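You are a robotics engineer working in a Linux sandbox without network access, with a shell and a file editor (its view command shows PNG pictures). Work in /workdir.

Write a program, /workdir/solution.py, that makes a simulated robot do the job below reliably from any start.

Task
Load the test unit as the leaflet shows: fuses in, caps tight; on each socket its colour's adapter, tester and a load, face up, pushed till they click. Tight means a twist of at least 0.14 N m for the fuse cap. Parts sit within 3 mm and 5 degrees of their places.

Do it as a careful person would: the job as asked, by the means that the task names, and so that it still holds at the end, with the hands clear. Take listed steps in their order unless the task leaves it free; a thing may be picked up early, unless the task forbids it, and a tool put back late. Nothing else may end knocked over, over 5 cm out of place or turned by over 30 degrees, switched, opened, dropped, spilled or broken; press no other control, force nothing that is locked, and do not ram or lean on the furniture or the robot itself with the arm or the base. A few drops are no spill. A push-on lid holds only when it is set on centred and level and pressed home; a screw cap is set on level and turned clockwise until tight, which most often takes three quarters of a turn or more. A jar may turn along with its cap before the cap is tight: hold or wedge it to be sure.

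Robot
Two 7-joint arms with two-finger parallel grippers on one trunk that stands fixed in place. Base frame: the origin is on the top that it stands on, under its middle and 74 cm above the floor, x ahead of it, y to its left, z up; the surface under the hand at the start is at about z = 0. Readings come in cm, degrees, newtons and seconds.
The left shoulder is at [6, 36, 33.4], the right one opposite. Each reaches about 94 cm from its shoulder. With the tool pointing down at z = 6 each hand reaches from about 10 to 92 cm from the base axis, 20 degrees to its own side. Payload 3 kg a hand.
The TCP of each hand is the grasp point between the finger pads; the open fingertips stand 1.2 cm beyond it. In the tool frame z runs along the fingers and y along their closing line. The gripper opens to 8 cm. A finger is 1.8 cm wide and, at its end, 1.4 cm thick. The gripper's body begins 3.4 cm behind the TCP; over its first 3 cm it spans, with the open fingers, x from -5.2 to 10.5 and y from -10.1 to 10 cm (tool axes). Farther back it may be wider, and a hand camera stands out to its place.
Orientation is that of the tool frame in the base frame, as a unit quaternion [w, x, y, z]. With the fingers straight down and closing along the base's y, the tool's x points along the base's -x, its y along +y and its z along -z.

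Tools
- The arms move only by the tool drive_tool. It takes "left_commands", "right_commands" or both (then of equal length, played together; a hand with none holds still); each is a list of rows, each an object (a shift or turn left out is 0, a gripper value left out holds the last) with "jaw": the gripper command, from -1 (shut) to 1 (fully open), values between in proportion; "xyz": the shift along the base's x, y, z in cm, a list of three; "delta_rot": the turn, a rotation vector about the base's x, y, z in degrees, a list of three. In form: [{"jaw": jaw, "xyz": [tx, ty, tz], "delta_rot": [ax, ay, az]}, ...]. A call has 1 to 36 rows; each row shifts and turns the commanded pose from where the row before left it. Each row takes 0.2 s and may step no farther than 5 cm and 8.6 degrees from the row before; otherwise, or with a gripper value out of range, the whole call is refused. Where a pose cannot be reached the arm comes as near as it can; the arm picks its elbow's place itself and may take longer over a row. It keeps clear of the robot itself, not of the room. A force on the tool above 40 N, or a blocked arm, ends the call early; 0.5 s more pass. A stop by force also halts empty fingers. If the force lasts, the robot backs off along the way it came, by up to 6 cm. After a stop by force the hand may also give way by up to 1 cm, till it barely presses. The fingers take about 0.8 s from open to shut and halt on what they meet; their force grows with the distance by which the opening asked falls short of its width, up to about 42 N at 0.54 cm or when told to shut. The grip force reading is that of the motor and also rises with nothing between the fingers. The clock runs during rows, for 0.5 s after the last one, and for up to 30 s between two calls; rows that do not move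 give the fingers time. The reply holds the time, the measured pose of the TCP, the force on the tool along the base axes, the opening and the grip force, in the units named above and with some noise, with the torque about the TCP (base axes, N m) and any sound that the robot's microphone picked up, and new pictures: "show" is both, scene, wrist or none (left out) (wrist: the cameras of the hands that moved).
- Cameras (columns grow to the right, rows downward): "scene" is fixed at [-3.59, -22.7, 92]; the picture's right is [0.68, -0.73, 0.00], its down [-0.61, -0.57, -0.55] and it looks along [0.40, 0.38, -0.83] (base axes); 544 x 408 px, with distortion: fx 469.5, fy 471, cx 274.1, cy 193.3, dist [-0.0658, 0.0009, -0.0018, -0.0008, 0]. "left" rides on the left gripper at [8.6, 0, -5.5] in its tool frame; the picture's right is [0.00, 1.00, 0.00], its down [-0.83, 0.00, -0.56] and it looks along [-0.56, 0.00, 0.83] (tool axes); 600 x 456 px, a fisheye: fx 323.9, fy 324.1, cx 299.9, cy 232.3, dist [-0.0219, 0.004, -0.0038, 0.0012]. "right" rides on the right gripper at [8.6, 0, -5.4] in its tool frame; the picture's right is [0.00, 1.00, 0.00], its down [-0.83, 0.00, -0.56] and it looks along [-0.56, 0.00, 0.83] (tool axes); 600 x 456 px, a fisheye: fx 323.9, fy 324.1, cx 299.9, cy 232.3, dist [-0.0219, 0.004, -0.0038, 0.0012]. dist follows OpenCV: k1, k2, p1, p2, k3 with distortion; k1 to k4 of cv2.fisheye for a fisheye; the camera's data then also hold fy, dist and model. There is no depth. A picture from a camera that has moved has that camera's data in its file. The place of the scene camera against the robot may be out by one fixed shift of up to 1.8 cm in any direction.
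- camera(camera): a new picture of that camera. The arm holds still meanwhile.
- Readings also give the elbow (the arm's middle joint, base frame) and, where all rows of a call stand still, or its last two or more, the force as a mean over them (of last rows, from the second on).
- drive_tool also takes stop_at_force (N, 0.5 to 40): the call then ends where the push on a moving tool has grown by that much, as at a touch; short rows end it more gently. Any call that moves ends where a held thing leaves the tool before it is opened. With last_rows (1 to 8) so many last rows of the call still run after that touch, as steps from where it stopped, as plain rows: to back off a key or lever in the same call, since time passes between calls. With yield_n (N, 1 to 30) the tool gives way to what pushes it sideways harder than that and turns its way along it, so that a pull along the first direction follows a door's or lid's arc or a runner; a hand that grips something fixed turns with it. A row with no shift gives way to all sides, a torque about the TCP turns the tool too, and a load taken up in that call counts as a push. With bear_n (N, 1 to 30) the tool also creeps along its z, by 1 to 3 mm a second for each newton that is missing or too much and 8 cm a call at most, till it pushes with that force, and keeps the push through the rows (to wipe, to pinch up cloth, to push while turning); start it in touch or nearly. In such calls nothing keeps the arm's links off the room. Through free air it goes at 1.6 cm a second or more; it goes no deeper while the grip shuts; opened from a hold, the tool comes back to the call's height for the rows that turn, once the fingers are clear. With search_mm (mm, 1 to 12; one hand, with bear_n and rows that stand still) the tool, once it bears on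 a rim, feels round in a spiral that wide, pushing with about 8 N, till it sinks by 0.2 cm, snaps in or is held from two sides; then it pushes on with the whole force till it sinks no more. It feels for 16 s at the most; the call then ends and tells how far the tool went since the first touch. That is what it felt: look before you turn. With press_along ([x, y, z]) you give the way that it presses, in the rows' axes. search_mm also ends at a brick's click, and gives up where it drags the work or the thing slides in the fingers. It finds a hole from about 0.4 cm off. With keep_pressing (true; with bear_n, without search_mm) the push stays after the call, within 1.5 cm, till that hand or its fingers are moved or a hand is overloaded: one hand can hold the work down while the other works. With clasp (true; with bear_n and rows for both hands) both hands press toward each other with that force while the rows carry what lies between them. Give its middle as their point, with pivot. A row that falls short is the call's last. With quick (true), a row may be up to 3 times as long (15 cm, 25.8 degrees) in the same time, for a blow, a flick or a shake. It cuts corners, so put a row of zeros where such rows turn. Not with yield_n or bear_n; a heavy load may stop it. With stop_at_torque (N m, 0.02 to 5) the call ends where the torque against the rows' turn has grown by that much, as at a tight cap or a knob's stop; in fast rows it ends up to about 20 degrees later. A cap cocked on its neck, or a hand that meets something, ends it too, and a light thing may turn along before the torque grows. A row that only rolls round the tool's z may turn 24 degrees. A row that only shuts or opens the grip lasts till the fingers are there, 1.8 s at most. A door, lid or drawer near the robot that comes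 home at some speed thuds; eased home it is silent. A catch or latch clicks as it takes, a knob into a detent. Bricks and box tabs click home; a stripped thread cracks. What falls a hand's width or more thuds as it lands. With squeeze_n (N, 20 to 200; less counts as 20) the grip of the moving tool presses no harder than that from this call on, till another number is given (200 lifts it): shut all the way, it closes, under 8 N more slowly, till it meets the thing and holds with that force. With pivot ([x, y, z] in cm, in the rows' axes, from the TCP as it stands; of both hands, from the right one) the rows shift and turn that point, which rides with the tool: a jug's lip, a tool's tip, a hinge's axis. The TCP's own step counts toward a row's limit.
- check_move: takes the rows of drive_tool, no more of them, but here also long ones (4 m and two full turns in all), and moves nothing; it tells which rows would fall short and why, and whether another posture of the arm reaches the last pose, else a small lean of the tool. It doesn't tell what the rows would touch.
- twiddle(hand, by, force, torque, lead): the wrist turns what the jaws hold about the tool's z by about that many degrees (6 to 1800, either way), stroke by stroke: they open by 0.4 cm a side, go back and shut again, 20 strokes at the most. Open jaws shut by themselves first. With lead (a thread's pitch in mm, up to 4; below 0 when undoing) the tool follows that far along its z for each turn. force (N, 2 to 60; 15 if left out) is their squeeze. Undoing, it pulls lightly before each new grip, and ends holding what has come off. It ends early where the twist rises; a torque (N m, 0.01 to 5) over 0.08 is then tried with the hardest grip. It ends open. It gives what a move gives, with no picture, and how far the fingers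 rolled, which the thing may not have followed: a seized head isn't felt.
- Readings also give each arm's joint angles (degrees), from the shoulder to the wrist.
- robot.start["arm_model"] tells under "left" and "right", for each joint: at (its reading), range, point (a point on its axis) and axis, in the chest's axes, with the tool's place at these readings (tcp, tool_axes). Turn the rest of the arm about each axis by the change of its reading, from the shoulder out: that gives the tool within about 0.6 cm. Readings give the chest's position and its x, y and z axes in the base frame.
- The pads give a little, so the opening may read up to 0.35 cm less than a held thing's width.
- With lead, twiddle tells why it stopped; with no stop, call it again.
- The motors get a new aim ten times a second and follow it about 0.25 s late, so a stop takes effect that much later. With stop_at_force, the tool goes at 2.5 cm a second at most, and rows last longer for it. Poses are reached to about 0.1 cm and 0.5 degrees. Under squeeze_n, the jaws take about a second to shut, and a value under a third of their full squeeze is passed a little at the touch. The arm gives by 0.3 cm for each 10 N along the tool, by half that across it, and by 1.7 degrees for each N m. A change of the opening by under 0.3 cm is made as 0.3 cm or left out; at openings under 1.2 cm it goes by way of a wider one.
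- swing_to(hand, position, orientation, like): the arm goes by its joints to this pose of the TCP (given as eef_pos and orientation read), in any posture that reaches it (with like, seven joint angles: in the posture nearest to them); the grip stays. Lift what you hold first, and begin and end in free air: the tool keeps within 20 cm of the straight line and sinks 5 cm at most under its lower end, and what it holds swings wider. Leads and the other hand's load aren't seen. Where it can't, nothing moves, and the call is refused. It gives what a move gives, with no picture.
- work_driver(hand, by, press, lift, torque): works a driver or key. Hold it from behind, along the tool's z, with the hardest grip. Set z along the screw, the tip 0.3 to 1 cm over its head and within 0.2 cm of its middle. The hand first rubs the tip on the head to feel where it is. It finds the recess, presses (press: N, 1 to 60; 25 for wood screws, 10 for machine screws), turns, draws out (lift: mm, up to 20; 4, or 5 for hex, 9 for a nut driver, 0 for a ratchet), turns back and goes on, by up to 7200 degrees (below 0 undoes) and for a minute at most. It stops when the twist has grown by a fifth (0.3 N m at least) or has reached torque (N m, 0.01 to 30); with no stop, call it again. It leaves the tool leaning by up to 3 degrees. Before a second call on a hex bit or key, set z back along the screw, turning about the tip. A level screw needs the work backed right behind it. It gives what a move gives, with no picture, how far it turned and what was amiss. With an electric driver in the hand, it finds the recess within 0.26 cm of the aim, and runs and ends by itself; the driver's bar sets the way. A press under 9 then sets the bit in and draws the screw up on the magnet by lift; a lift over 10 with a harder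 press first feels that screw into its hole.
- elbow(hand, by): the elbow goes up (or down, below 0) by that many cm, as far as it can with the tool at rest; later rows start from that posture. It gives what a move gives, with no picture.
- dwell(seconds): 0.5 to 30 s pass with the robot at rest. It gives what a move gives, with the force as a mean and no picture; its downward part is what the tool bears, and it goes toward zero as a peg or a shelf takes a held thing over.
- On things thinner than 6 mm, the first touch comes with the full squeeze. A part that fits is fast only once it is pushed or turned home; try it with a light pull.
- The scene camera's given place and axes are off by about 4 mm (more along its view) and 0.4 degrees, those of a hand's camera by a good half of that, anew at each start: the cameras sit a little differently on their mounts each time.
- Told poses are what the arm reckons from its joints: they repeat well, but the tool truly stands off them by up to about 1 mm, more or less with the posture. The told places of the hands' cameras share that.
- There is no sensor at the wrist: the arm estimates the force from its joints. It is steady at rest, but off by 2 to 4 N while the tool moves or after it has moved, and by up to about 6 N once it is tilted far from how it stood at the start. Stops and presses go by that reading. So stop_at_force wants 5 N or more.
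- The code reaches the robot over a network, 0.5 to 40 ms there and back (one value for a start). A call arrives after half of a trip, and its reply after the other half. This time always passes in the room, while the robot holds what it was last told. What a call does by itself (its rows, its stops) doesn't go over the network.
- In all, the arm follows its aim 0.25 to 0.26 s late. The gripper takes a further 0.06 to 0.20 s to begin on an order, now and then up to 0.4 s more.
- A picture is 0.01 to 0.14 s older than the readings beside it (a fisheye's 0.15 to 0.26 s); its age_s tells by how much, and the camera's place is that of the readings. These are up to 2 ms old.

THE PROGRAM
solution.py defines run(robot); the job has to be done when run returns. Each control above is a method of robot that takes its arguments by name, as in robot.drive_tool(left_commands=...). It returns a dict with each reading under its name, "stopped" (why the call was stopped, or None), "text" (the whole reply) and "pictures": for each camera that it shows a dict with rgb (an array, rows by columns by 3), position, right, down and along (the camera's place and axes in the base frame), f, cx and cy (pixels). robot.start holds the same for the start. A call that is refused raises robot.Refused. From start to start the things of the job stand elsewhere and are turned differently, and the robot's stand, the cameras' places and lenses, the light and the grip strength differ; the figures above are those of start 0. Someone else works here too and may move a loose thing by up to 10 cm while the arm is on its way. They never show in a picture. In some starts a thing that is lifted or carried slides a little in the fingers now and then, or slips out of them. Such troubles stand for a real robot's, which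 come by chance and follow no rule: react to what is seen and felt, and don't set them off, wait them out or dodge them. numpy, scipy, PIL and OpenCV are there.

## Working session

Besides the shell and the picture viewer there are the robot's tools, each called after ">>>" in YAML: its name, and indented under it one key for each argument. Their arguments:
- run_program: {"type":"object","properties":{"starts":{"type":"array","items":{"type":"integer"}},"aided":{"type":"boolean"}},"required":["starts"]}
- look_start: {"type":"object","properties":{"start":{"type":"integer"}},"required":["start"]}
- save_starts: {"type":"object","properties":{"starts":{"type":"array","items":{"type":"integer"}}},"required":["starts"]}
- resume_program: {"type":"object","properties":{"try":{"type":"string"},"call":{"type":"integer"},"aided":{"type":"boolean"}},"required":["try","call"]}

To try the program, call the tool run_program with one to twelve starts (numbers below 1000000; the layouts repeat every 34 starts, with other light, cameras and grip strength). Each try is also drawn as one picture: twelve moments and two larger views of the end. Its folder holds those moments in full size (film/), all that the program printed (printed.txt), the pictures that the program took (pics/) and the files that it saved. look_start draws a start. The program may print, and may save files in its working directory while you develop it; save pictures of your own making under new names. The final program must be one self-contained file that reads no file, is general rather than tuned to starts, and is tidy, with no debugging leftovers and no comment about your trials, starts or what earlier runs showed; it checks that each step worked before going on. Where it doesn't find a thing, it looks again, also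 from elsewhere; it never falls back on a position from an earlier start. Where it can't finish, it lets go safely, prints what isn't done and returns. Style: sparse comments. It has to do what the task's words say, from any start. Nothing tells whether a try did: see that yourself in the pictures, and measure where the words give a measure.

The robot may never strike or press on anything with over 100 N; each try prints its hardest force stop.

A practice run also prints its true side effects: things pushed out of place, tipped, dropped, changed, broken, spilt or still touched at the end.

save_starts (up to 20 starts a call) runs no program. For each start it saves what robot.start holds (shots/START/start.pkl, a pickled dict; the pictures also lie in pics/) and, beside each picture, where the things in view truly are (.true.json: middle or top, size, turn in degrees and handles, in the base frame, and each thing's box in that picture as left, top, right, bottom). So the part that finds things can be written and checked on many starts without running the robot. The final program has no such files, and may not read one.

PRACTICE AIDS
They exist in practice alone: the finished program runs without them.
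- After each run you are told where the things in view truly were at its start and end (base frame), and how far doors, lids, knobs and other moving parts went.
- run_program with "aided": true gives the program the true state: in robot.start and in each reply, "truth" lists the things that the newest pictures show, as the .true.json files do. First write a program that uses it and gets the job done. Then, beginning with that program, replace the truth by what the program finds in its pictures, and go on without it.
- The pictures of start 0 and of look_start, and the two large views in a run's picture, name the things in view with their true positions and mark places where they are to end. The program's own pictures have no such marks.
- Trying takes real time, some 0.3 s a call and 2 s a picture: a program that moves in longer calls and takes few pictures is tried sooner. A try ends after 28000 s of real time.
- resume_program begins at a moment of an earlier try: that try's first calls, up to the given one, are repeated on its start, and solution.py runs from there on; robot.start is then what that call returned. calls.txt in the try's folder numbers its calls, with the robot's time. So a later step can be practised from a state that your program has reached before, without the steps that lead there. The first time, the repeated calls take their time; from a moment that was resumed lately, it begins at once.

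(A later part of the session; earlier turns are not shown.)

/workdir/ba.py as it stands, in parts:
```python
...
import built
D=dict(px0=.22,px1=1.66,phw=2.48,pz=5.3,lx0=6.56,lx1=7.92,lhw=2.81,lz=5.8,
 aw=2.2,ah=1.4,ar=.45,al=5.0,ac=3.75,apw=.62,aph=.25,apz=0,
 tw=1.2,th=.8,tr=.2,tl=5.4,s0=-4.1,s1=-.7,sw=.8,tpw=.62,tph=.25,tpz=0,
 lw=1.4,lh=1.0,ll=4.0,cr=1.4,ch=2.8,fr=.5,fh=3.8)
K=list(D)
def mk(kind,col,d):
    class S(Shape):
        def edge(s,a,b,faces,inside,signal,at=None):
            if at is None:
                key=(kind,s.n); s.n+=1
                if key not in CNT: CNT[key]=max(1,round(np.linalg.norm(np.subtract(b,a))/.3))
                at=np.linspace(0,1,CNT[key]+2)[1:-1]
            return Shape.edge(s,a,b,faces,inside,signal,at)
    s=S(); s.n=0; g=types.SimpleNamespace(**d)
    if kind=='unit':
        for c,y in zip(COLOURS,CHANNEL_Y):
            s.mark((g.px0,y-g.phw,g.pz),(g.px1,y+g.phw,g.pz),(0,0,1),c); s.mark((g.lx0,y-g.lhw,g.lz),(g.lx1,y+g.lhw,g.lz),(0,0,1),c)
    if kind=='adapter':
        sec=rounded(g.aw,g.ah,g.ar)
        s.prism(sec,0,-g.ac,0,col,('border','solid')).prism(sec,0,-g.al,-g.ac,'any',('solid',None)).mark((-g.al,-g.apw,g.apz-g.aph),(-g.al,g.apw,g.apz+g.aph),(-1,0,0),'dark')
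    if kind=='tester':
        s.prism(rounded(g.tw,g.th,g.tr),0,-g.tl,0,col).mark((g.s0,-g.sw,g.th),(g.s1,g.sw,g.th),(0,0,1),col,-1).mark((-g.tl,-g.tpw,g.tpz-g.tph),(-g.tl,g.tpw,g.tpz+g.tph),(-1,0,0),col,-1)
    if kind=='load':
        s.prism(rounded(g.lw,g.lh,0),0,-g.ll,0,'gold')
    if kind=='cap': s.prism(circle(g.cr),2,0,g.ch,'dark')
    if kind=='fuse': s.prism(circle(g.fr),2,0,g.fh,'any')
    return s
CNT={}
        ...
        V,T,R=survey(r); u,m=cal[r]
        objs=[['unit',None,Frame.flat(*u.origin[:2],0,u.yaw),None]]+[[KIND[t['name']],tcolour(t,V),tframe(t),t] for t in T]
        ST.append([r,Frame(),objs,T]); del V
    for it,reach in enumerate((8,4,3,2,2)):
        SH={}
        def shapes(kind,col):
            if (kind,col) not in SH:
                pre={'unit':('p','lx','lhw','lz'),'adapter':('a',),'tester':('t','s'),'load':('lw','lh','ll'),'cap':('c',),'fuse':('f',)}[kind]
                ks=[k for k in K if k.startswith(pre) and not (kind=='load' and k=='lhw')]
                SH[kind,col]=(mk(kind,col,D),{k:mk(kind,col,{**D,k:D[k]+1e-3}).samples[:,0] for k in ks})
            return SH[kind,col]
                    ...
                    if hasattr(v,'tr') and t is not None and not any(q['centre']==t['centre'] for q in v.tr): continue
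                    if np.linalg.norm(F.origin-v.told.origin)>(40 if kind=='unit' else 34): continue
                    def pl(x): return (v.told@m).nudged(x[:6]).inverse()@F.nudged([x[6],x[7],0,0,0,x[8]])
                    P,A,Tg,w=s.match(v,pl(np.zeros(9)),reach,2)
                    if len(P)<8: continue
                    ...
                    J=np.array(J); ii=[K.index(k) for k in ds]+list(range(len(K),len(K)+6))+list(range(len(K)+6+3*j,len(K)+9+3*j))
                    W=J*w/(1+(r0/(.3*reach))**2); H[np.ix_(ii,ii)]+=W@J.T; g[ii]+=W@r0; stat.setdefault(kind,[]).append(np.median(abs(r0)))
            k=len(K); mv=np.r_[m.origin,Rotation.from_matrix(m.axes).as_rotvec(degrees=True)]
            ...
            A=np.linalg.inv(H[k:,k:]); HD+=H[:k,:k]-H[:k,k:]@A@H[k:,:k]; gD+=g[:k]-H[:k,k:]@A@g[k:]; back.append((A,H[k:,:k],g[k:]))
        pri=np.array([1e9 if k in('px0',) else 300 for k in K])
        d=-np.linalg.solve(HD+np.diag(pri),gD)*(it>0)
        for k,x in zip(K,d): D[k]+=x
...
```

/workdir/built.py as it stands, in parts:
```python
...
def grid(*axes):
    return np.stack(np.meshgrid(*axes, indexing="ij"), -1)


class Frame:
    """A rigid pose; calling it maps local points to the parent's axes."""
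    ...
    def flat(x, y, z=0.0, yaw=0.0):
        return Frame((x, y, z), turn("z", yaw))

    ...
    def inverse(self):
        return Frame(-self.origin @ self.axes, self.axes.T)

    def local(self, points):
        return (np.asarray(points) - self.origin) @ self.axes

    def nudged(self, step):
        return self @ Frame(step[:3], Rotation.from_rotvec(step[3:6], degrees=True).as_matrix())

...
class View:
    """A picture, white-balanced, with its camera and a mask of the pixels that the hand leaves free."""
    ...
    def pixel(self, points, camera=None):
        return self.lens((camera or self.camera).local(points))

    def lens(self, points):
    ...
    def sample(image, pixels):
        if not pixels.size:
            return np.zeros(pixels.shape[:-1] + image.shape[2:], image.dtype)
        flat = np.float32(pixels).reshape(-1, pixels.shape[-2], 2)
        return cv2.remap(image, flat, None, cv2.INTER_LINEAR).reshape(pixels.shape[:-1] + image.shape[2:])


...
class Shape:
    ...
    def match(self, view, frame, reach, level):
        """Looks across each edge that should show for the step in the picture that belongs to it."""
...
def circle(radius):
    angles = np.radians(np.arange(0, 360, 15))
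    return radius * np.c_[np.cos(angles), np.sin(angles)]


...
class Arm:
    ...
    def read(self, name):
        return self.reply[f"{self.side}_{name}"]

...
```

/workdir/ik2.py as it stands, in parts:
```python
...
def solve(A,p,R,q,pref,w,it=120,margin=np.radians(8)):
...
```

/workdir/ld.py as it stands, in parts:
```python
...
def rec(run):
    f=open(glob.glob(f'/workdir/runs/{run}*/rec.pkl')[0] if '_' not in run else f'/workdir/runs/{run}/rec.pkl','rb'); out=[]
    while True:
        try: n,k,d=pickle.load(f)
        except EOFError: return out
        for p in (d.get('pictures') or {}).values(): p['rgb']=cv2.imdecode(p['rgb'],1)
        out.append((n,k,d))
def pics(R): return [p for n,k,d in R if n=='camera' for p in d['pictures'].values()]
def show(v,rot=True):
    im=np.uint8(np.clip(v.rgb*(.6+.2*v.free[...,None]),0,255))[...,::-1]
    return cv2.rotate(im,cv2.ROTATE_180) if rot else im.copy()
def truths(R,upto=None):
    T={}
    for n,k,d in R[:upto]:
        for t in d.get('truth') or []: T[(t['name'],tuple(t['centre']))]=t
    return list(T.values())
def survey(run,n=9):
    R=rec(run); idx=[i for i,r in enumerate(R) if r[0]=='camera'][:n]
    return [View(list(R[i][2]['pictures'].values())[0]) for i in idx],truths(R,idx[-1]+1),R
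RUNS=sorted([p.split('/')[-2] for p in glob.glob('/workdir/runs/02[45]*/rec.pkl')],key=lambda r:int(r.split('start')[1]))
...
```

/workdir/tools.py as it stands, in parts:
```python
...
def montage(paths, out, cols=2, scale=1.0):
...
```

View /workdir/start0/pics/000_scene.png

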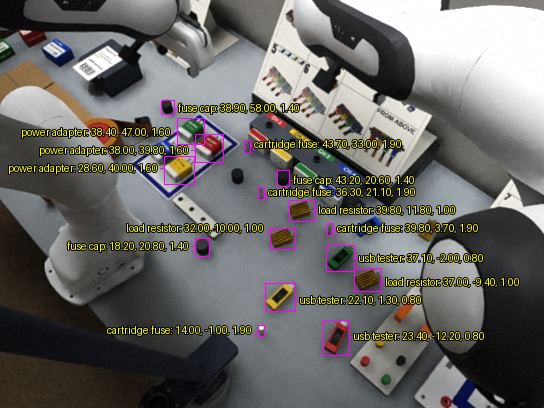

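```bash
cd /workdir && cat tools.py | head -40; python3 -c "
from ld import *
V,T,R=survey(RUNS[3])
montage([show(v) for v in V],3)
for t in T: print(t)
print(RUNS)
"
```

```text
import cv2, numpy as np, sys
def montage(paths, out, cols=2, scale=1.0):
    ims=[cv2.imread(p) if isinstance(p,str) else p for p in paths]
    ims=[cv2.resize(i,None,fx=scale,fy=scale,interpolation=cv2.INTER_CUBIC if scale>1 else cv2.INTER_AREA) for i in ims]
    h=max(i.shape[0] for i in ims); w=max(i.shape[1] for i in ims)
    rows=(len(ims)+cols-1)//cols
    M=np.zeros((rows*h,cols*w,3),np.uint8)
    for k,i in enumerate(ims):
        M[(k//cols)*h:(k//cols)*h+i.shape[0],(k%cols)*w:(k%cols)*w+i.shape[1]]=i
    cv2.imwrite(out,M)
import pickle
def showlog(run,out='v/a.png',idx=None,cols=3,scale=1.0,crop=None,gamma=.8):
    L=pickle.load(open(f'runs/{run}/log.pkl','rb')); idx=range(len(L)) if idx is None else idx
    ims=[]
    for i in idx:
        p=L[i]; im=p['rgb'][...,::-1]
        if p.get('model')=='fisheye': im=cv2.rotate(im,cv2.ROTATE_180)
        if crop: im=im[crop[1]:crop[3],crop[0]:crop[2]]
        im=(255*(im/255.)**gamma).astype(np.uint8).copy(); cv2.putText(im,f"{i} {p.get('tag','')}",(2,12),0,.4,(255,0,255)); ims.append(im)
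    montage(ims,out,cols,scale)Traceback (most recent call last):
  File "<string>", line 4, in <module>
    montage([show(v) for v in V],3)
    ~~~~~~~^^^^^^^^^^^^^^^^^^^^^^^^
  File "/workdir/tools.py", line 10, in montage
    cv2.imwrite(out,M)
    ~~~~~~~~~~~^^^^^^^
cv2.error: OpenCV(4.12.0) :-1: error: (-5:Bad argument) in function 'imwrite'
> Overload resolution failed:
>  - Expected 'filename' to be a str or path-like object
>  - Expected 'filename' to be a str or path-like object
```

```bash
cd /workdir && python3 -c "
from ld import *
V,T,R=survey(RUNS[3])
montage([show(v) for v in V],'v/a.png',3)
for t in T: print(t)
print(RUNS)
"
```

```text
{'name': 'cartridge fuse', 'centre': [18.2, -19.8, 1.9], 'size': [1.0, 1.0, 3.8], 'yaw': -136.0, 'tilt': 0, 'foot_top_z': [0.0, 3.8]}
{'name': 'cartridge fuse', 'centre': [24.9, -24.7, 1.9], 'size': [1.0, 1.0, 3.8], 'yaw': -160.0, 'tilt': 0, 'foot_top_z': [0.0, 3.8]}
{'name': 'cartridge fuse', 'centre': [20.4, -53.9, 1.9], 'size': [1.0, 1.0, 3.8], 'yaw': -153.0, 'tilt': 0, 'foot_top_z': [0.0, 3.8]}
{'name': 'cartridge fuse', 'centre': [35.4, -13.1, 1.9], 'size': [1.0, 1.0, 3.8], 'yaw': -141.0, 'tilt': 0, 'foot_top_z': [0.0, 3.8]}
{'name': 'power adapter', 'centre': [38.5, 0.8, 1.6], 'size': [4.4, 2.8, 6.6], 'yaw': -87.0, 'tilt': 90, 'foot_top_z': [0.2, 3.0]}
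{'name': 'usb tester', 'centre': [24.4, -44.1, 0.8], 'size': [2.4, 1.6, 6.6], 'yaw': -67.0, 'tilt': 90, 'foot_top_z': [0.0, 1.6]}
{'name': 'load resistor', 'centre': [29.1, -31.3, 1.0], 'size': [2.8, 2.0, 5.2], 'yaw': -58.0, 'tilt': 90, 'foot_top_z': [0.0, 2.0]}
{'name': 'fuse cap', 'centre': [41.6, -51.0, 1.4], 'size': [2.8, 2.8, 2.8], 'yaw': 18.0, 'tilt': 0, 'foot_top_z': [0.0, 2.8]}
{'name': 'power adapter', 'centre': [26.7, 0.1, 1.6], 'size': [4.4, 2.8, 6.6], 'yaw': -93.0, 'tilt': 90, 'foot_top_z': [0.2, 3.0]}
{'name': 'usb tester', 'centre': [18.7, -26.2, 0.8], 'size': [2.4, 1.6, 6.6], 'yaw': -63.0, 'tilt': 90, 'foot_top_z': [0.0, 1.6]}
{'name': 'load resistor', 'centre': [34.3, -48.2, 1.0], 'size': [2.8, 2.0, 5.2], 'yaw': -99.0, 'tilt': 90, 'foot_top_z': [0.0, 2.0]}
{'name': 'fuse cap', 'centre': [30.0, -21.8, 1.4], 'size': [2.8, 2.8, 2.8], 'yaw': 142.0, 'tilt': 0, 'foot_top_z': [0.0, 2.8]}
{'name': 'power adapter', 'centre': [38.4, 7.0, 1.6], 'size': [4.4, 2.8, 6.6], 'yaw': -87.0, 'tilt': 90, 'foot_top_z': [0.2, 3.0]}
{'name': 'usb tester', 'centre': [37.0, -32.2, 0.8], 'size': [2.4, 1.6, 6.6], 'yaw': -101.0, 'tilt': 90, 'foot_top_z': [0.0, 1.6]}
{'name': 'load resistor', 'centre': [48.0, -41.9, 1.0], 'size': [2.8, 2.0, 5.2], 'yaw': -106.0, 'tilt': 90, 'foot_top_z': [0.0, 2.0]}
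{'name': 'fuse cap', 'centre': [49.4, 4.9, 1.4], 'size': [2.8, 2.8, 2.8], 'yaw': -153.0, 'tilt': 0, 'foot_top_z': [0.0, 2.8]}
['025_start1', '025_start2', '025_start3', '025_start4', '025_start5', '025_start6', '025_start7', '024_start8', '025_start9', '025_start10', '025_start11', '025_start12', '025_start13', '024_start24']
```

View /workdir/v/a.png

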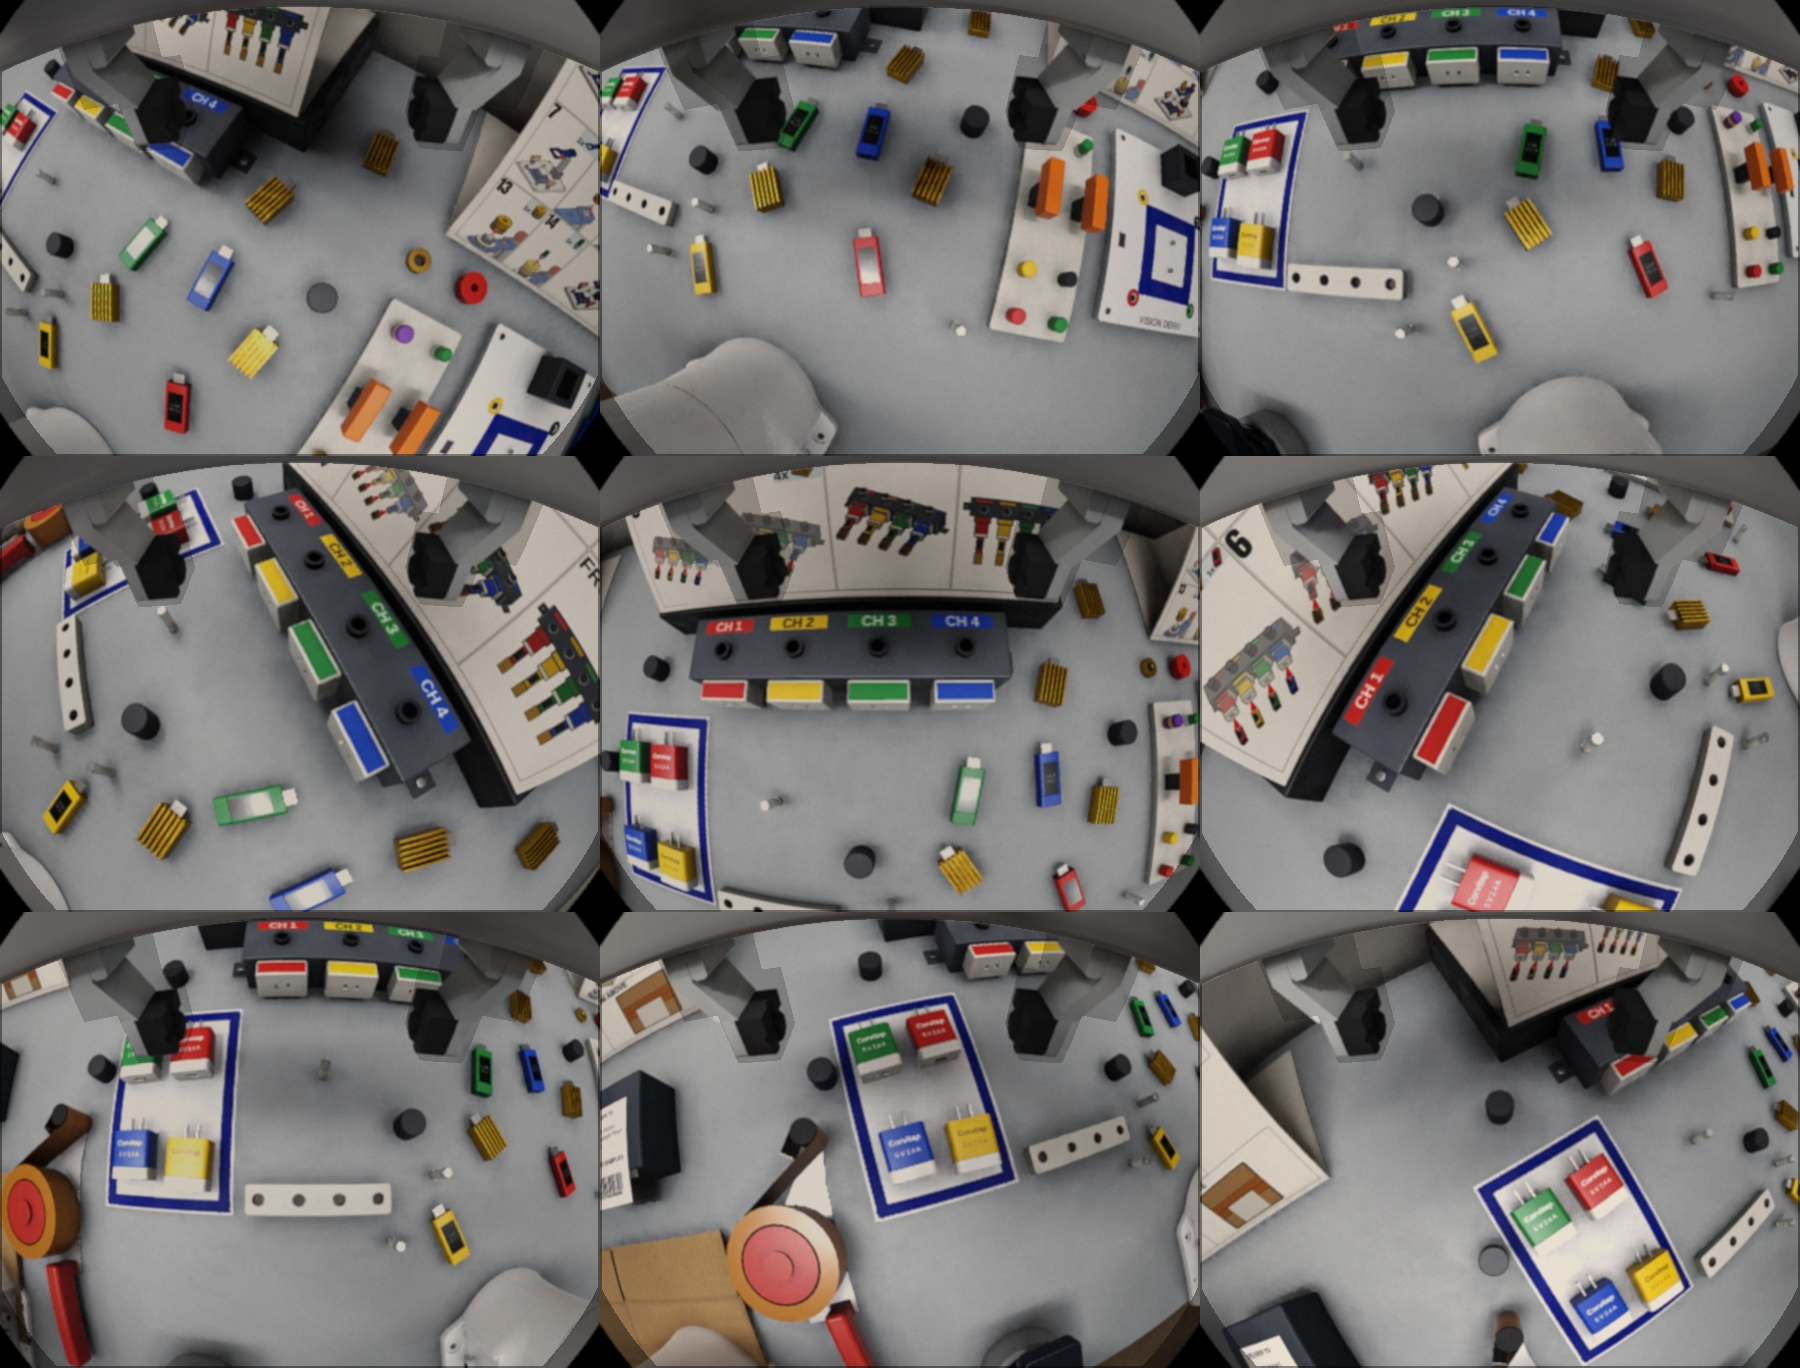

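```bash
cd /workdir && cat > t4.py <<'E'
from ld import *
ST=pickle.load(open('ba.pkl','rb'))
ims=[]
for r,m,objs,T in ST[:8]:
    R=rec(r); p=pics(R)[2]
    k=[i for i,x in enumerate(R) if x[0]=='camera'][2]; d=R[k-1][2]; h=R[k][1]['camera']; w,x,y,z=d[h+'_orientation']
    F=Frame(d[h+'_eef_pos'],Rotation.from_quat([x,y,z,w]).as_matrix()); v=View(p,8,m)
    print(r,h,d[h+'_grip_width'],F.local(v.told.origin),F.local(v.camera.origin))
    row=[]
    for s in(-1,1):
        zs=np.arange(-2.5,2,.02); ys=np.arange(2.5,6,.02)*s
        P=grid([.9],ys,zs)[0].transpose(1,0,2)
        im=v.sample(v.rgb,v.pixel(F(P))); im=np.uint8(255*np.clip(im/200,0,1)**.6)[...,::-1].copy()
        for yy in (3,4,5): cv2.line(im,(int((yy-2.5)/.02),0),(int((yy-2.5)/.02),5),(0,0,255))
        for zz in (-2,-1,0,1): cv2.line(im,(0,int((zz+2.5)/.02)),(5,int((zz+2.5)/.02)),(0,0,255))
        ims.append(im)
montage(ims,'v/a.png',8,1.25)
E
python3 t4.py
```

```text
025_start1 left 7.99 [ 8.45 -0.08 -5.42] [ 8.41 -0.14 -5.38]
025_start2 right 7.99 [ 8.56  0.07 -5.5 ] [ 8.46  0.15 -6.01]
025_start3 left 8.0 [ 8.42 -0.1  -5.38] [ 8.61  0.2  -5.47]
025_start4 right 7.99 [ 8.51  0.15 -5.55] [ 8.48  0.03 -5.6 ]
025_start5 left 7.99 [ 8.55  0.13 -5.32] [ 8.73 -0.   -5.61]
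025_start6 left 7.99 [ 8.63 -0.07 -5.27] [ 8.81 -0.09 -5.6 ]
025_start7 right 8.0 [ 8.5  -0.17 -5.51] [ 8.36 -0.11 -5.12]
024_start8 left 7.99 [ 8.63  0.05 -5.27] [ 8.64 -0.06 -5.3 ]
```

View /workdir/v/a.png

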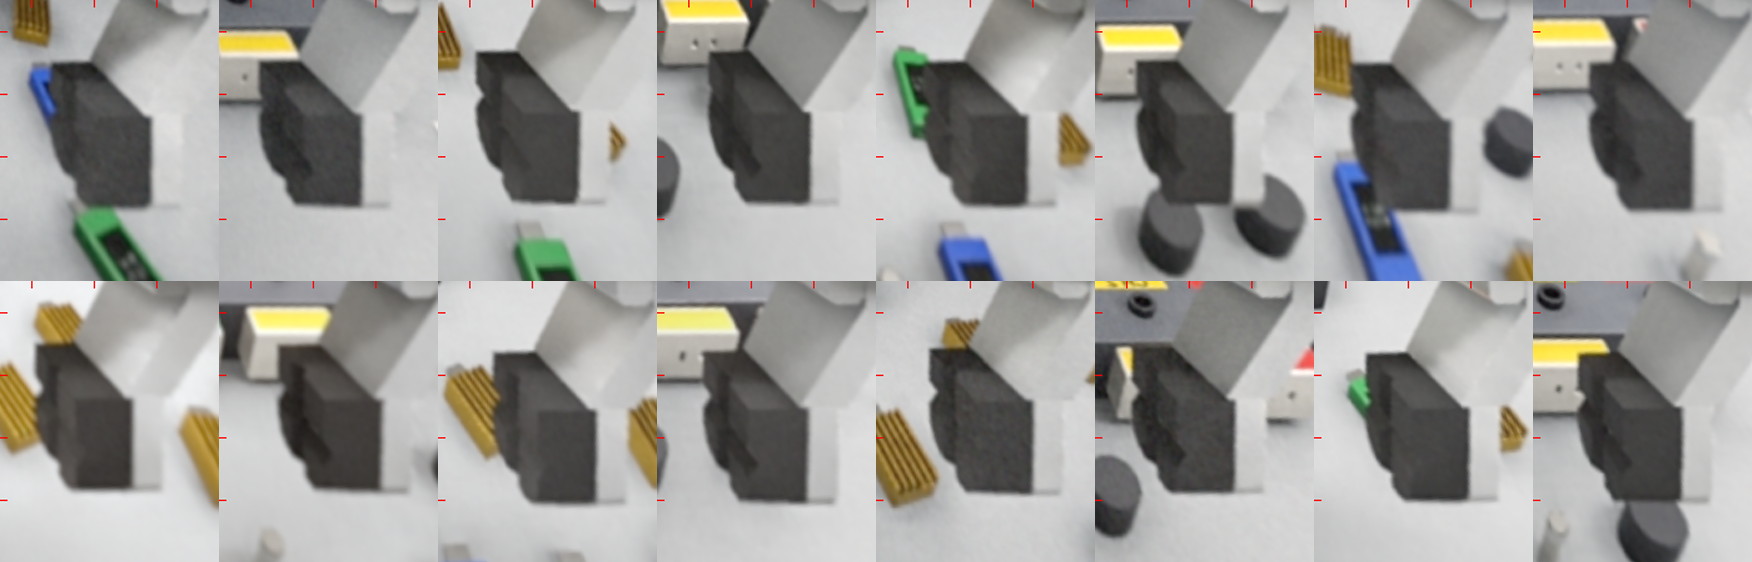

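```bash
cd /workdir && python3 - <<'E'
s=open('ld.py').read()
s=s.replace("""    return [View(list(R[i][2]['pictures'].values())[0]) for i in idx],truths(R,idx[-1]+1),R""",
"""    V=[]
    for i in idx:
        h=R[i][1]['camera']; d=[x[2] for x in R[:i] if 'time' in x[2]][-1]; w,x,y,z=d[h+'_orientation']
        v=View(R[i][2]['pictures'][h],d[h+'_grip_width']); v.tool=Frame(d[h+'_eef_pos'],Rotation.from_quat([x,y,z,w]).as_matrix()); V.append(v)
    return V,truths(R,idx[-1]+1),R""")
open('ld.py','w').write(s)
s=open('ba.py').read()
s=s.replace("D=dict(px0=.22,px1=1.66,phw=2.48,pz=5.3,lx0=6.56,lx1=7.92,lhw=2.81,lz=5.8,","D=dict(qn=.9,qf=-.9,qy=4.85,qb=.8,qt=-.7,px0=.22,px1=1.66,phw=2.48,pz=5.3,lx0=6.56,lx1=7.92,lhw=2.81,lz=5.8,")
s=s.replace("    if kind=='adapter':","""    if kind=='pad':
        for k in(-1,1):
            ins=(0,k*4.4,0); n=((1,0,0),(0,0,0))
            s.edge((g.qn,k*g.qy,-.55),(g.qn,k*g.qy,.65),n,(g.qn,k*4.4,0),'dark').edge((g.qn,k*4.05,g.qb),(g.qn,k*4.75,g.qb),n,(g.qn,k*4.4,0),'dark')
            s.edge((-.7,k*g.qy,g.qt),(.7,k*g.qy,g.qt),n,(0,k*4.4,g.qt),'dark').edge((g.qf,k*4.1,g.qt),(g.qf,k*4.75,g.qt),n,(0,k*4.4,g.qt),'dark')
    if kind=='adapter':""")
s=s.replace("objs=[['unit',None,Frame.flat(*u.origin[:2],0,u.yaw),None]]+","objs=[['unit',None,Frame.flat(*u.origin[:2],0,u.yaw),None],['pad',None,Frame(),None]]+")
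s=s.replace("pre={'unit'","pre={'pad':('q',),'unit'")
s=s.replace("""                    if np.linalg.norm(F.origin-v.told.origin)>""","""                    if kind=='pad' and hasattr(v,'tr'): continue
                    if kind!='pad' and np.linalg.norm(F.origin-v.told.origin)>""")
s=s.replace("""F.nudged([x[6],x[7],0,0,0,x[8]])
                    P,A,Tg,w=s.match(v,pl(np.zeros(9)),reach,2)""","""(v.tool if kind=='pad' else F.nudged([x[6],x[7],0,0,0,x[8]]))
                    P,A,Tg,w=s.match(v,pl(np.zeros(9)),reach*(1.5 if kind=='pad' else 1),1 if kind=='pad' else 2)""")
s=s.replace("enumerate((8,4,3,2,2))","enumerate((8,6,4,3,2,2,2))")
s=s.replace("pri=np.array([1e9 if k in('px0',) else 300 for k in K])","pri=np.array([1e9 if k in('px0',) else 300 for k in K]); gD[K.index('qn')]+=300*(D['qn']-.9)")
s=s.replace("d=-np.linalg.solve(HD+np.diag(pri),gD)*(it>0)","d=-np.linalg.solve(HD+np.diag(pri),gD)*(it>0)")
open('ba.py','w').write(s)
E
time python3 ba.py
```

```text
0 {'unit': 1.42, 'pad': 4.73, 'fuse': 1.87, 'adapter': 1.94, 'tester': 1.94, 'load': 2.08, 'cap': 1.97}
1 {'unit': 0.43, 'pad': 2.65, 'fuse': 1.15, 'adapter': 0.91, 'tester': 0.98, 'load': 0.95, 'cap': 0.58}
2 {'unit': 0.35, 'pad': 1.87, 'fuse': 0.72, 'adapter': 0.56, 'tester': 0.54, 'load': 0.61, 'cap': 0.39}
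3 {'unit': 0.32, 'pad': 1.51, 'fuse': 0.62, 'adapter': 0.45, 'tester': 0.46, 'load': 0.49, 'cap': 0.35}
4 {'unit': 0.32, 'pad': 1.09, 'fuse': 0.54, 'adapter': 0.39, 'tester': 0.39, 'load': 0.4, 'cap': 0.34}
5 {'unit': 0.32, 'pad': 1.12, 'fuse': 0.52, 'adapter': 0.38, 'tester': 0.38, 'load': 0.37, 'cap': 0.32}
6 {'unit': 0.31, 'pad': 1.09, 'fuse': 0.52, 'adapter': 0.38, 'tester': 0.37, 'load': 0.36, 'cap': 0.31}
{'qn': 0.517, 'qf': -1.451, 'qy': 5.112, 'qb': 1.183, 'qt': -0.313, 'px0': 0.22, 'px1': 1.66, 'phw': 2.484, 'pz': 5.313, 'lx0': 6.556, 'lx1': 7.932, 'lhw': 2.816, 'lz': 5.813, 'aw': 2.155, 'ah': 1.38, 'ar': 0.419, 'al': 4.929, 'ac': 3.73, 'apw': 0.645, 'aph': 0.205, 'apz': 0.046, 'tw': 1.166, 'th': 0.767, 'tr': 0.158, 'tl': 5.507, 's0': -4.341, 's1': -0.96, 'sw': 0.827, 'tpw': 0.634, 'tph': 0.203, 'tpz': 0.026, 'lw': 1.381, 'lh': 0.973, 'll': 4.078, 'cr': 1.41, 'ch': 2.66, 'fr': 0.48, 'fh': 3.734}
025_start1 [45.11 19.93] [-0.03  0.02  0.06] [0.15 0.2  0.01] [ 0.1  -0.08] [ 0.07 -0.01] [ 0.  -0.1] [ 0.25 -0.04] [ 0.21 -0.04]
025_start2 [ 45.17 -19.96] [ 0.06  0.37 -0.36] [-0.14  0.1  -0.02] [ 0.11 -0.  ] [0.08 0.05] [0.06 0.03] [0.25 0.12] [0.2  0.07]
025_start3 [45.18 19.88] [ 0.32 -0.13 -0.2 ] [0.09 0.18 0.14] [0.03 0.22] [ 0.14 -0.06] [0.08 0.03] [0.28 0.08] [0.06 0.04]
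025_start4 [ 45.13 -19.79] [-0.16  0.06 -0.01] [-0.17  0.23 -0.1 ] [0.14 0.17] [0.16 0.2 ] [0.04 0.2 ] [0.29 0.15] [0.24 0.15]
025_start5 [45.08 20.37] [-0.17  0.01 -0.34] [-0.03  0.21 -0.3 ] [0.02 0.29] [0.04 0.33] [-0.12  0.18] [0.2  0.33] [0.22 0.19]
025_start6 [44.9  19.99] [-0.02  0.04 -0.37] [-0.02  0.17 -0.12] [-0.11  0.04] [-0.14 -0.04] [-0.2  -0.04] [0.01 0.02] [0.   0.06]
025_start7 [ 45.15 -20.19] [ 0.09 -0.11  0.4 ] [-0.04 -0.05  0.11] [ 0.07 -0.11] [ 0.08 -0.05] [ 0.05 -0.14] [ 0.19 -0.13] [ 0.2  -0.12]
024_start8 [44.88 19.88] [-0.08  0.12 -0.05] [ 0.26 -0.11 -0.01] [-0.16 -0.12] [-0.05 -0.04] [-0.26 -0.17] [-0.08 -0.13] [-0.11 -0.12]
025_start9 [ 44.99 -20.12] [ 0.07 -0.    0.05] [-0.24  0.13 -0.1 ] [-0.05 -0.06] [-0.02 -0.06] [-0.11 -0.14] [ 0.04 -0.05] [ 0.04 -0.1 ]
025_start10 [45.16 20.11] [ 0.21 -0.07 -0.24] [-0.2  -0.23 -0.14] [0.11 0.09] [0.14 0.09] [0.05 0.15] [0.12 0.04] [ 0.27 -0.  ]
025_start11 [ 45.27 -20.02] [0.04 0.04 0.39] [-0.05  0.05 -0.04] [ 0.14 -0.02] [ 0.2  -0.03] [ 0.15 -0.02] [ 0.27 -0.12] [ 0.31 -0.05]
025_start12 [ 44.85 -19.94] [-0.07 -0.22  0.46] [-0.16 -0.2  -0.09] [-0.18  0.09] [-0.12  0.02] [-0.29  0.07] [-0.1 -0. ] [-0.08  0.09]
025_start13 [45.29 20.08] [0.03 0.04 0.6 ] [0.1  0.08 0.06] [0.26 0.08] [0.24 0.08] [0.18 0.1 ] [0.39 0.01] [0.39 0.01]
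024_start24 [ 45.12 -20.01] [-0.03  0.01 -0.08] [-0.04 -0.05 -0.01] [ 0.05 -0.06] [ 0.   -0.02] [-0.   -0.05] [ 0.13 -0.02] [ 0.2  -0.04]
real	1m50.330s
user	1m48.501s
sys	0m2.052s
```

```bash
cd /workdir && cat > t5.py <<'E'
from ld import *
ST=pickle.load(open('ba.pkl','rb'))
for r,m,objs,T in ST:
    R=rec(r); out=[]
    for n,k,d in R:
        if n=='drive_tool' and 'squeeze_n' in k:
            h=[x for x in k if x.endswith('commands')][0].split('_')[0]; w,x,y,z=d[h+'_orientation']; F=Frame(d[h+'_eef_pos'],Rotation.from_quat([x,y,z,w]).as_matrix())
            t=min(d['truth'],key=lambda t:np.linalg.norm(F.local(t['centre'])[:2])); out.append(F.local(t['centre'])[1])
    print(r,h,'unit',objs[0][2].origin[:2],'%.2f'%objs[0][2].yaw,np.array(out), R[0][2]['chest position'],np.array(R[0][2]['chest axes']).ravel()*100)
E
python3 t5.py
```

```text
025_start1 left unit [45.11 19.93] 0.04 [-0.02 -0.03 -0.01 -0.05 -0.05] [-0.01, 0.01, 33.39] [100.   0.   0.   0. 100.   0.   0.   0. 100.]
025_start2 right unit [ 45.17 -19.96] -0.02 [0.03 0.03 0.01 0.02 0.07] [-0.01, 0.01, 33.39] [100.     0.04   0.    -0.04 100.     0.     0.     0.   100.  ]
025_start3 left unit [45.18 19.88] 0.02 [-0.03  0.01 -0.01 -0.01  0.04  0.05] [0.01, 0.01, 33.39] [100.   0.   0.   0. 100.   0.   0.   0. 100.]
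025_start4 right unit [ 45.13 -19.79] 0.02 [-0.03 -0.53] [0.0, -0.0, 33.4] [100.   0.   0.   0. 100.   0.   0.   0. 100.]
025_start5 left unit [45.08 20.37] 0.24 [-0.1  -0.1  -0.13] [0.01, -0.01, 33.39] [100.   0.   0.   0. 100.   0.   0.   0. 100.]
025_start6 left unit [44.9  19.99] 0.01 [-0.03  0.02  0.03] [0.01, 0.02, 33.39] [100.     0.04   0.    -0.04 100.     0.     0.     0.   100.  ]
025_start7 right unit [ 45.15 -20.19] -0.17 [0.21 0.01] [-0.01, 0.01, 33.39] [100.     0.04   0.    -0.04 100.     0.     0.     0.   100.  ]
024_start8 right unit [44.88 19.88] 0.18 [] [0.0, -0.0, 33.4] [100.     0.04   0.    -0.04 100.     0.     0.     0.   100.  ]
025_start9 right unit [ 44.99 -20.12] -0.02 [ 0.06 -0.03 -0.   -0.01] [0.0, 0.0, 33.41] [100.   0.   0.   0. 100.   0.   0.   0. 100.]
025_start10 left unit [45.16 20.11] 0.06 [0.] [-0.01, 0.01, 33.4] [100.     0.04   0.    -0.04 100.     0.     0.     0.   100.  ]
025_start11 right unit [ 45.27 -20.02] -0.02 [0.03 0.04] [-0.0, 0.01, 33.4] [100.     0.04   0.    -0.04 100.     0.     0.     0.   100.  ]
025_start12 right unit [ 44.85 -19.94] -0.02 [-0.01 -0.02  0.03  0.02] [0.01, -0.01, 33.39] [100.   0.   0.   0. 100.   0.   0.   0. 100.]
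025_start13 left unit [45.29 20.08] 0.12 [-0.05  0.02  0.02  0.04] [0.01, 0.01, 33.4] [100.     0.04   0.    -0.04 100.     0.     0.     0.   100.  ]
024_start24 left unit [ 45.12 -20.01] 0.05 [] [0.0, 0.02, 33.42] [100.   0.   0.   0. 100.   0.   0.   0. 100.]
```

```bash
cd /workdir && cat > t5.py <<'E'
from ld import *
import ba
ST=pickle.load(open('ba.pkl','rb'))
D=dict(ba.D,qn=.517,qf=-1.451,qy=5.112,qb=1.183,qt=-.313)
s=ba.mk('pad',None,D)
lab=np.concatenate([[i]*ba.CNT['pad',i] for i in range(8)])
ims=[]
for r,m,objs,T in ST:
    V,_,R=survey(r); E=[[] for i in range(8)]
    for v in V:
        F=(v.told@m).inverse()@v.tool
        P,A,Tg,w=s.match(v,F,6,1); idx=np.array([np.flatnonzero((s.samples[:,0]==p).all(1))[0] for p in P]); res=((v.lens(F(P))-Tg)*A).sum(1)
        for l,x,t in zip(lab[idx],res,w):
            if t>.5: E[l].append(x)
    print(r,np.array([np.median(e) if e else np.nan for e in E]),v.focal,v.centre)
    v=V[2]; F=(v.told@m).inverse()@v.tool
    im=cv2.resize(np.uint8(255*np.clip(v.rgb/200,0,1)**.6)[...,::-1],None,fx=4,fy=4,interpolation=cv2.INTER_CUBIC)
    for p in v.lens(F(s.samples[:,0])): cv2.circle(im,tuple(np.int32(p*4+1.5).tolist()),1,(0,0,255))
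    ims.append(cv2.rotate(np.hstack([im[1150:1650,500:900],im[1150:1650,1500:1900]]),cv2.ROTATE_180))
montage(ims[:4],'v/a.png',2)
E
python3 t5.py
```

```text
025_start1 [ 1.06 -0.52  0.45 -0.43 -1.06 -0.6  -1.3  -0.13] [323.9 324.1] [299.9 232.3]
025_start2 [-1.91 -1.45 -1.85  0.65  2.15 -1.21  1.94  0.34] [323.9 324.1] [299.9 232.3]
025_start3 [ 0.85 -1.44  1.4   0.85 -3.17 -1.9  -1.7   1.18] [323.9 324.1] [299.9 232.3]
025_start4 [-3.41  0.71 -5.22 -1.92  3.24  0.39  0.91 -1.6 ] [323.9 324.1] [299.9 232.3]
025_start5 [-4.78 -0.19 -5.14 -0.04  5.54 -0.23  2.74 -1.  ] [323.9 324.1] [299.9 232.3]
025_start6 [ 3.13  4.26 -1.16 -4.02  1.57  3.69 -2.47 -3.67] [323.9 324.1] [299.9 232.3]
025_start7 [ 2.98 -0.17  1.72  1.03 -1.81  0.5  -1.6   0.1 ] [323.9 324.1] [299.9 232.3]
024_start8 [ 1.59  1.52 -0.09 -1.75  0.14  1.76 -1.82 -1.9 ] [323.9 324.1] [299.9 232.3]
025_start9 [ 4.68  3.36  0.75 -2.59 -0.55  2.89 -2.93 -2.44] [323.9 324.1] [299.9 232.3]
025_start10 [-2.82  1.04 -3.72 -1.33  3.62  1.17  0.75 -2.04] [323.9 324.1] [299.9 232.3]
025_start11 [-0.13 -2.02  0.43  1.17 -0.97 -1.61 -0.03  0.94] [323.9 324.1] [299.9 232.3]
025_start12 [ 2.64  3.89 -2.8  -3.57  1.17  4.36 -0.36 -3.86] [323.9 324.1] [299.9 232.3]
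025_start13 [-2.69 -1.86 -0.99  1.03 -0.21 -2.2   0.51  0.69] [323.9 324.1] [299.9 232.3]
024_start24 [ 0.86  0.   -0.11 -0.44  0.57 -0.39  0.02 -0.17] [323.9 324.1] [299.9 232.3]
```

View /workdir/v/a.png

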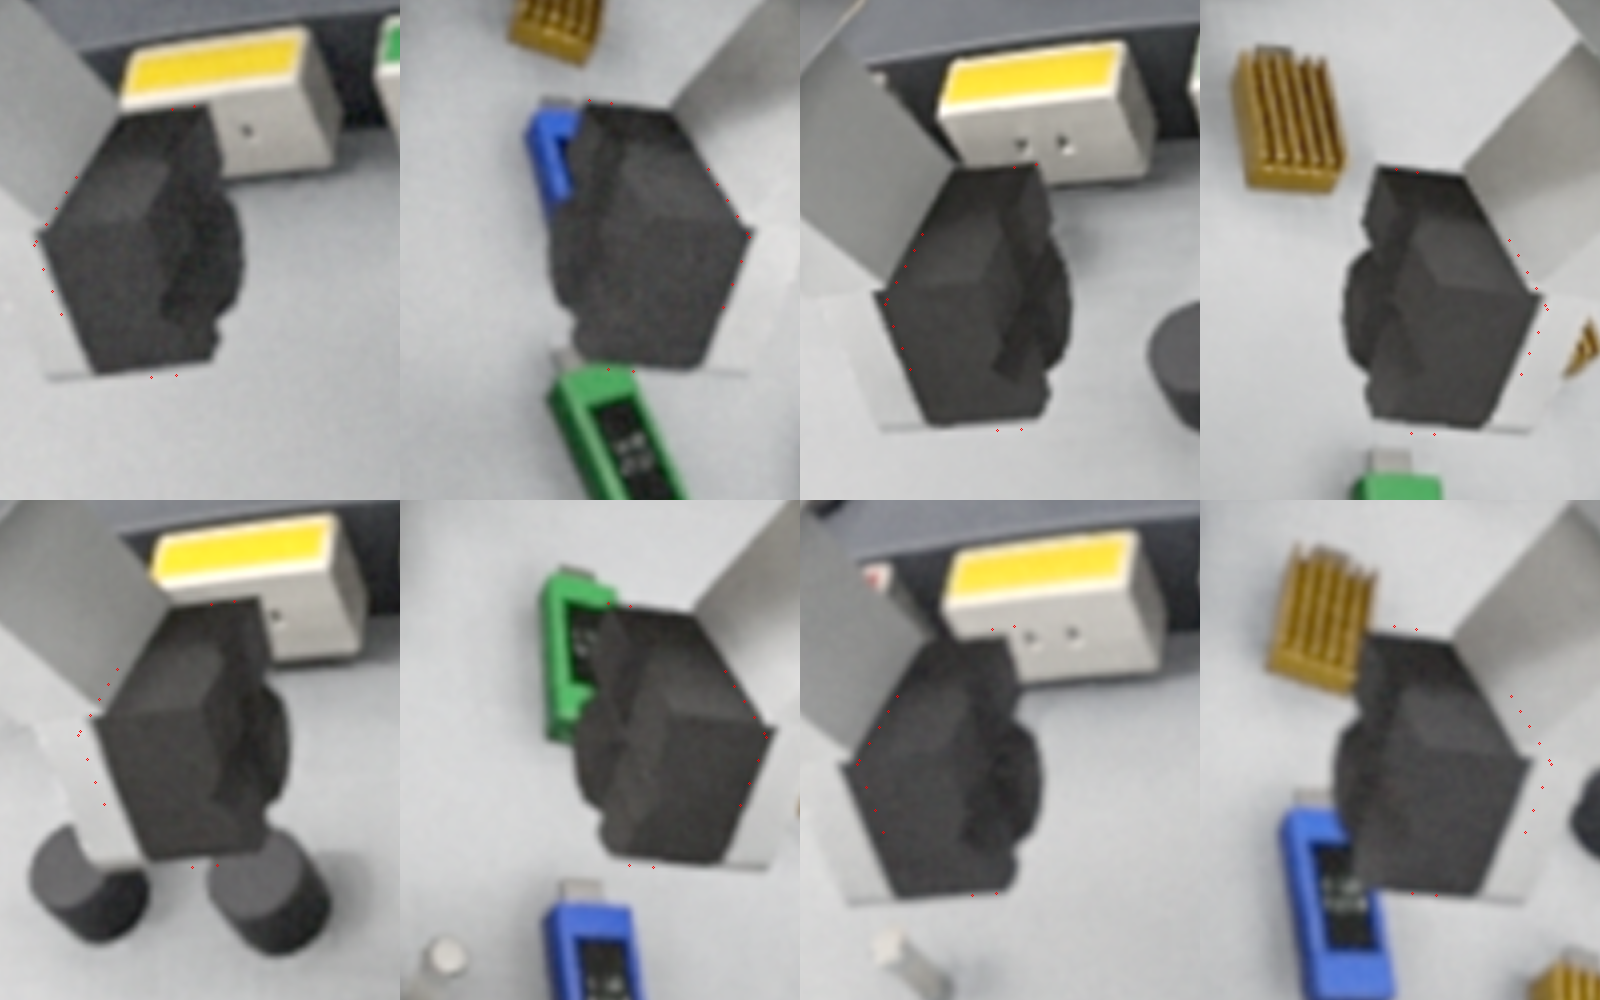

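```bash
cd /workdir && python3 - <<'E'
s=open('ba.py').read()
s=s.replace("W=J*w/(1+(r0/(.3*reach))**2);","W=J*w/(1+(r0/(.3*reach*(3 if kind=='pad' else 1)))**2)*(40 if kind=='pad' else 1);")
s=s.replace("reach*(1.5 if kind=='pad' else 1)","reach*(1.8 if kind=='pad' else 1)")
s=s.replace("pri=np.array([1e9 if k in('px0',)","pri=np.array([1e9 if k in('px0','qn')")
open('ba.py','w').write(s)
E
time python3 ba.py
```

```text
0 {'unit': 1.42, 'pad': 5.13, 'fuse': 1.87, 'adapter': 1.94, 'tester': 1.94, 'load': 2.08, 'cap': 1.97}
1 {'unit': 0.6, 'pad': 1.6, 'fuse': 1.15, 'adapter': 1.04, 'tester': 1.04, 'load': 1.02, 'cap': 0.59}
2 {'unit': 0.49, 'pad': 1.18, 'fuse': 0.8, 'adapter': 0.59, 'tester': 0.6, 'load': 0.65, 'cap': 0.49}
3 {'unit': 0.45, 'pad': 0.91, 'fuse': 0.68, 'adapter': 0.49, 'tester': 0.48, 'load': 0.5, 'cap': 0.46}
4 {'unit': 0.42, 'pad': 0.81, 'fuse': 0.59, 'adapter': 0.44, 'tester': 0.4, 'load': 0.41, 'cap': 0.42}
5 {'unit': 0.41, 'pad': 0.79, 'fuse': 0.57, 'adapter': 0.44, 'tester': 0.4, 'load': 0.4, 'cap': 0.41}
6 {'unit': 0.4, 'pad': 0.78, 'fuse': 0.58, 'adapter': 0.43, 'tester': 0.39, 'load': 0.38, 'cap': 0.4}
{'qn': 0.9, 'qf': -1.068, 'qy': 4.971, 'qb': 0.977, 'qt': -0.426, 'px0': 0.22, 'px1': 1.661, 'phw': 2.487, 'pz': 5.319, 'lx0': 6.569, 'lx1': 7.95, 'lhw': 2.82, 'lz': 5.819, 'aw': 2.154, 'ah': 1.384, 'ar': 0.42, 'al': 4.929, 'ac': 3.728, 'apw': 0.64, 'aph': 0.206, 'apz': 0.047, 'tw': 1.166, 'th': 0.764, 'tr': 0.155, 'tl': 5.512, 's0': -4.34, 's1': -0.958, 'sw': 0.829, 'tpw': 0.633, 'tph': 0.202, 'tpz': 0.027, 'lw': 1.384, 'lh': 0.973, 'll': 4.078, 'cr': 1.41, 'ch': 2.671, 'fr': 0.481, 'fh': 3.725}
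025_start1 [45.01 19.98] [ 0.02 -0.12 -0.02] [0.05 0.14 0.02] [-0.03 -0.03] [-0.01  0.01] [-0.11 -0.05] [ 0.13 -0.05] [ 0.11 -0.04]
025_start2 [ 45.03 -20.04] [-0.04  0.19 -0.41] [-0.28  0.14 -0.01] [ 0.02 -0.06] [-0.06 -0.02] [-0.06 -0.03] [0.13 0.03] [ 0.08 -0.02]
025_start3 [45.03 19.94] [ 0.41 -0.32 -0.29] [-0.01  0.1   0.12] [-0.14  0.3 ] [-0.04  0.  ] [-0.11  0.1 ] [0.1  0.11] [-0.11  0.06]
025_start4 [ 45.07 -19.91] [-0.34 -0.02 -0.14] [-0.19  0.42 -0.16] [0.05 0.04] [0.06 0.11] [-0.09  0.12] [0.19 0.06] [0.2  0.05]
025_start5 [44.91 20.23] [-0.42 -0.08 -0.46] [ 0.08  0.41 -0.25] [-0.14  0.12] [-0.13  0.2 ] [-0.29  0.1 ] [0.05 0.18] [0.08 0.01]
025_start6 [44.94 19.99] [ 0.02  0.1  -0.4 ] [ 0.03  0.08 -0.18] [-0.09  0.05] [-0.12 -0.03] [-0.18 -0.05] [0.04 0.04] [0.03 0.05]
025_start7 [ 45.1  -20.16] [ 0.23 -0.25  0.36] [-0.17 -0.25  0.18] [ 0.01 -0.04] [ 0.03 -0.01] [-0.04 -0.08] [ 0.14 -0.08] [ 0.11 -0.07]
024_start8 [44.86 19.91] [ 0.    0.05 -0.12] [ 0.2  -0.23  0.07] [-0.18 -0.09] [-0.06 -0.03] [-0.29 -0.13] [-0.12 -0.13] [-0.16 -0.09]
025_start9 [ 45.   -20.07] [0.21 0.02 0.02] [-0.2  -0.06 -0.15] [-0.05 -0.02] [-0.02 -0.01] [-0.11 -0.07] [ 0.04 -0.01] [ 0.04 -0.08]
025_start10 [45.1  20.11] [ 0.03 -0.15 -0.35] [-0.22  0.03 -0.15] [0.   0.03] [0.05 0.06] [-0.06  0.09] [ 0.02 -0.02] [ 0.2  -0.09]
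025_start11 [ 45.15 -20.  ] [ 0.08 -0.16  0.31] [-0.21 -0.01 -0.02] [ 0.01 -0.01] [ 0.03 -0.03] [-0.02  0.01] [ 0.14 -0.11] [ 0.18 -0.1 ]
025_start12 [ 44.94 -19.99] [-0.12 -0.06  0.48] [-0.03 -0.2  -0.15] [-0.07  0.02] [-0.05 -0.02] [-0.18 -0.01] [ 0.02 -0.04] [0.04 0.03]
025_start13 [45.06 20.04] [-0.   -0.16  0.46] [0.06 0.04 0.06] [ 0.05 -0.01] [0.01 0.05] [-0.06  0.08] [ 0.17 -0.04] [ 0.21 -0.06]
024_start24 [ 45.09 -20.01] [-0.02 -0.13 -0.12] [-0.2  -0.09 -0.06] [-0.01 -0.04] [-0.03 -0.04] [-0.05 -0.05] [ 0.1  -0.07] [ 0.17 -0.07]
real	2m4.510s
user	2m2.741s
sys	0m1.711s
```

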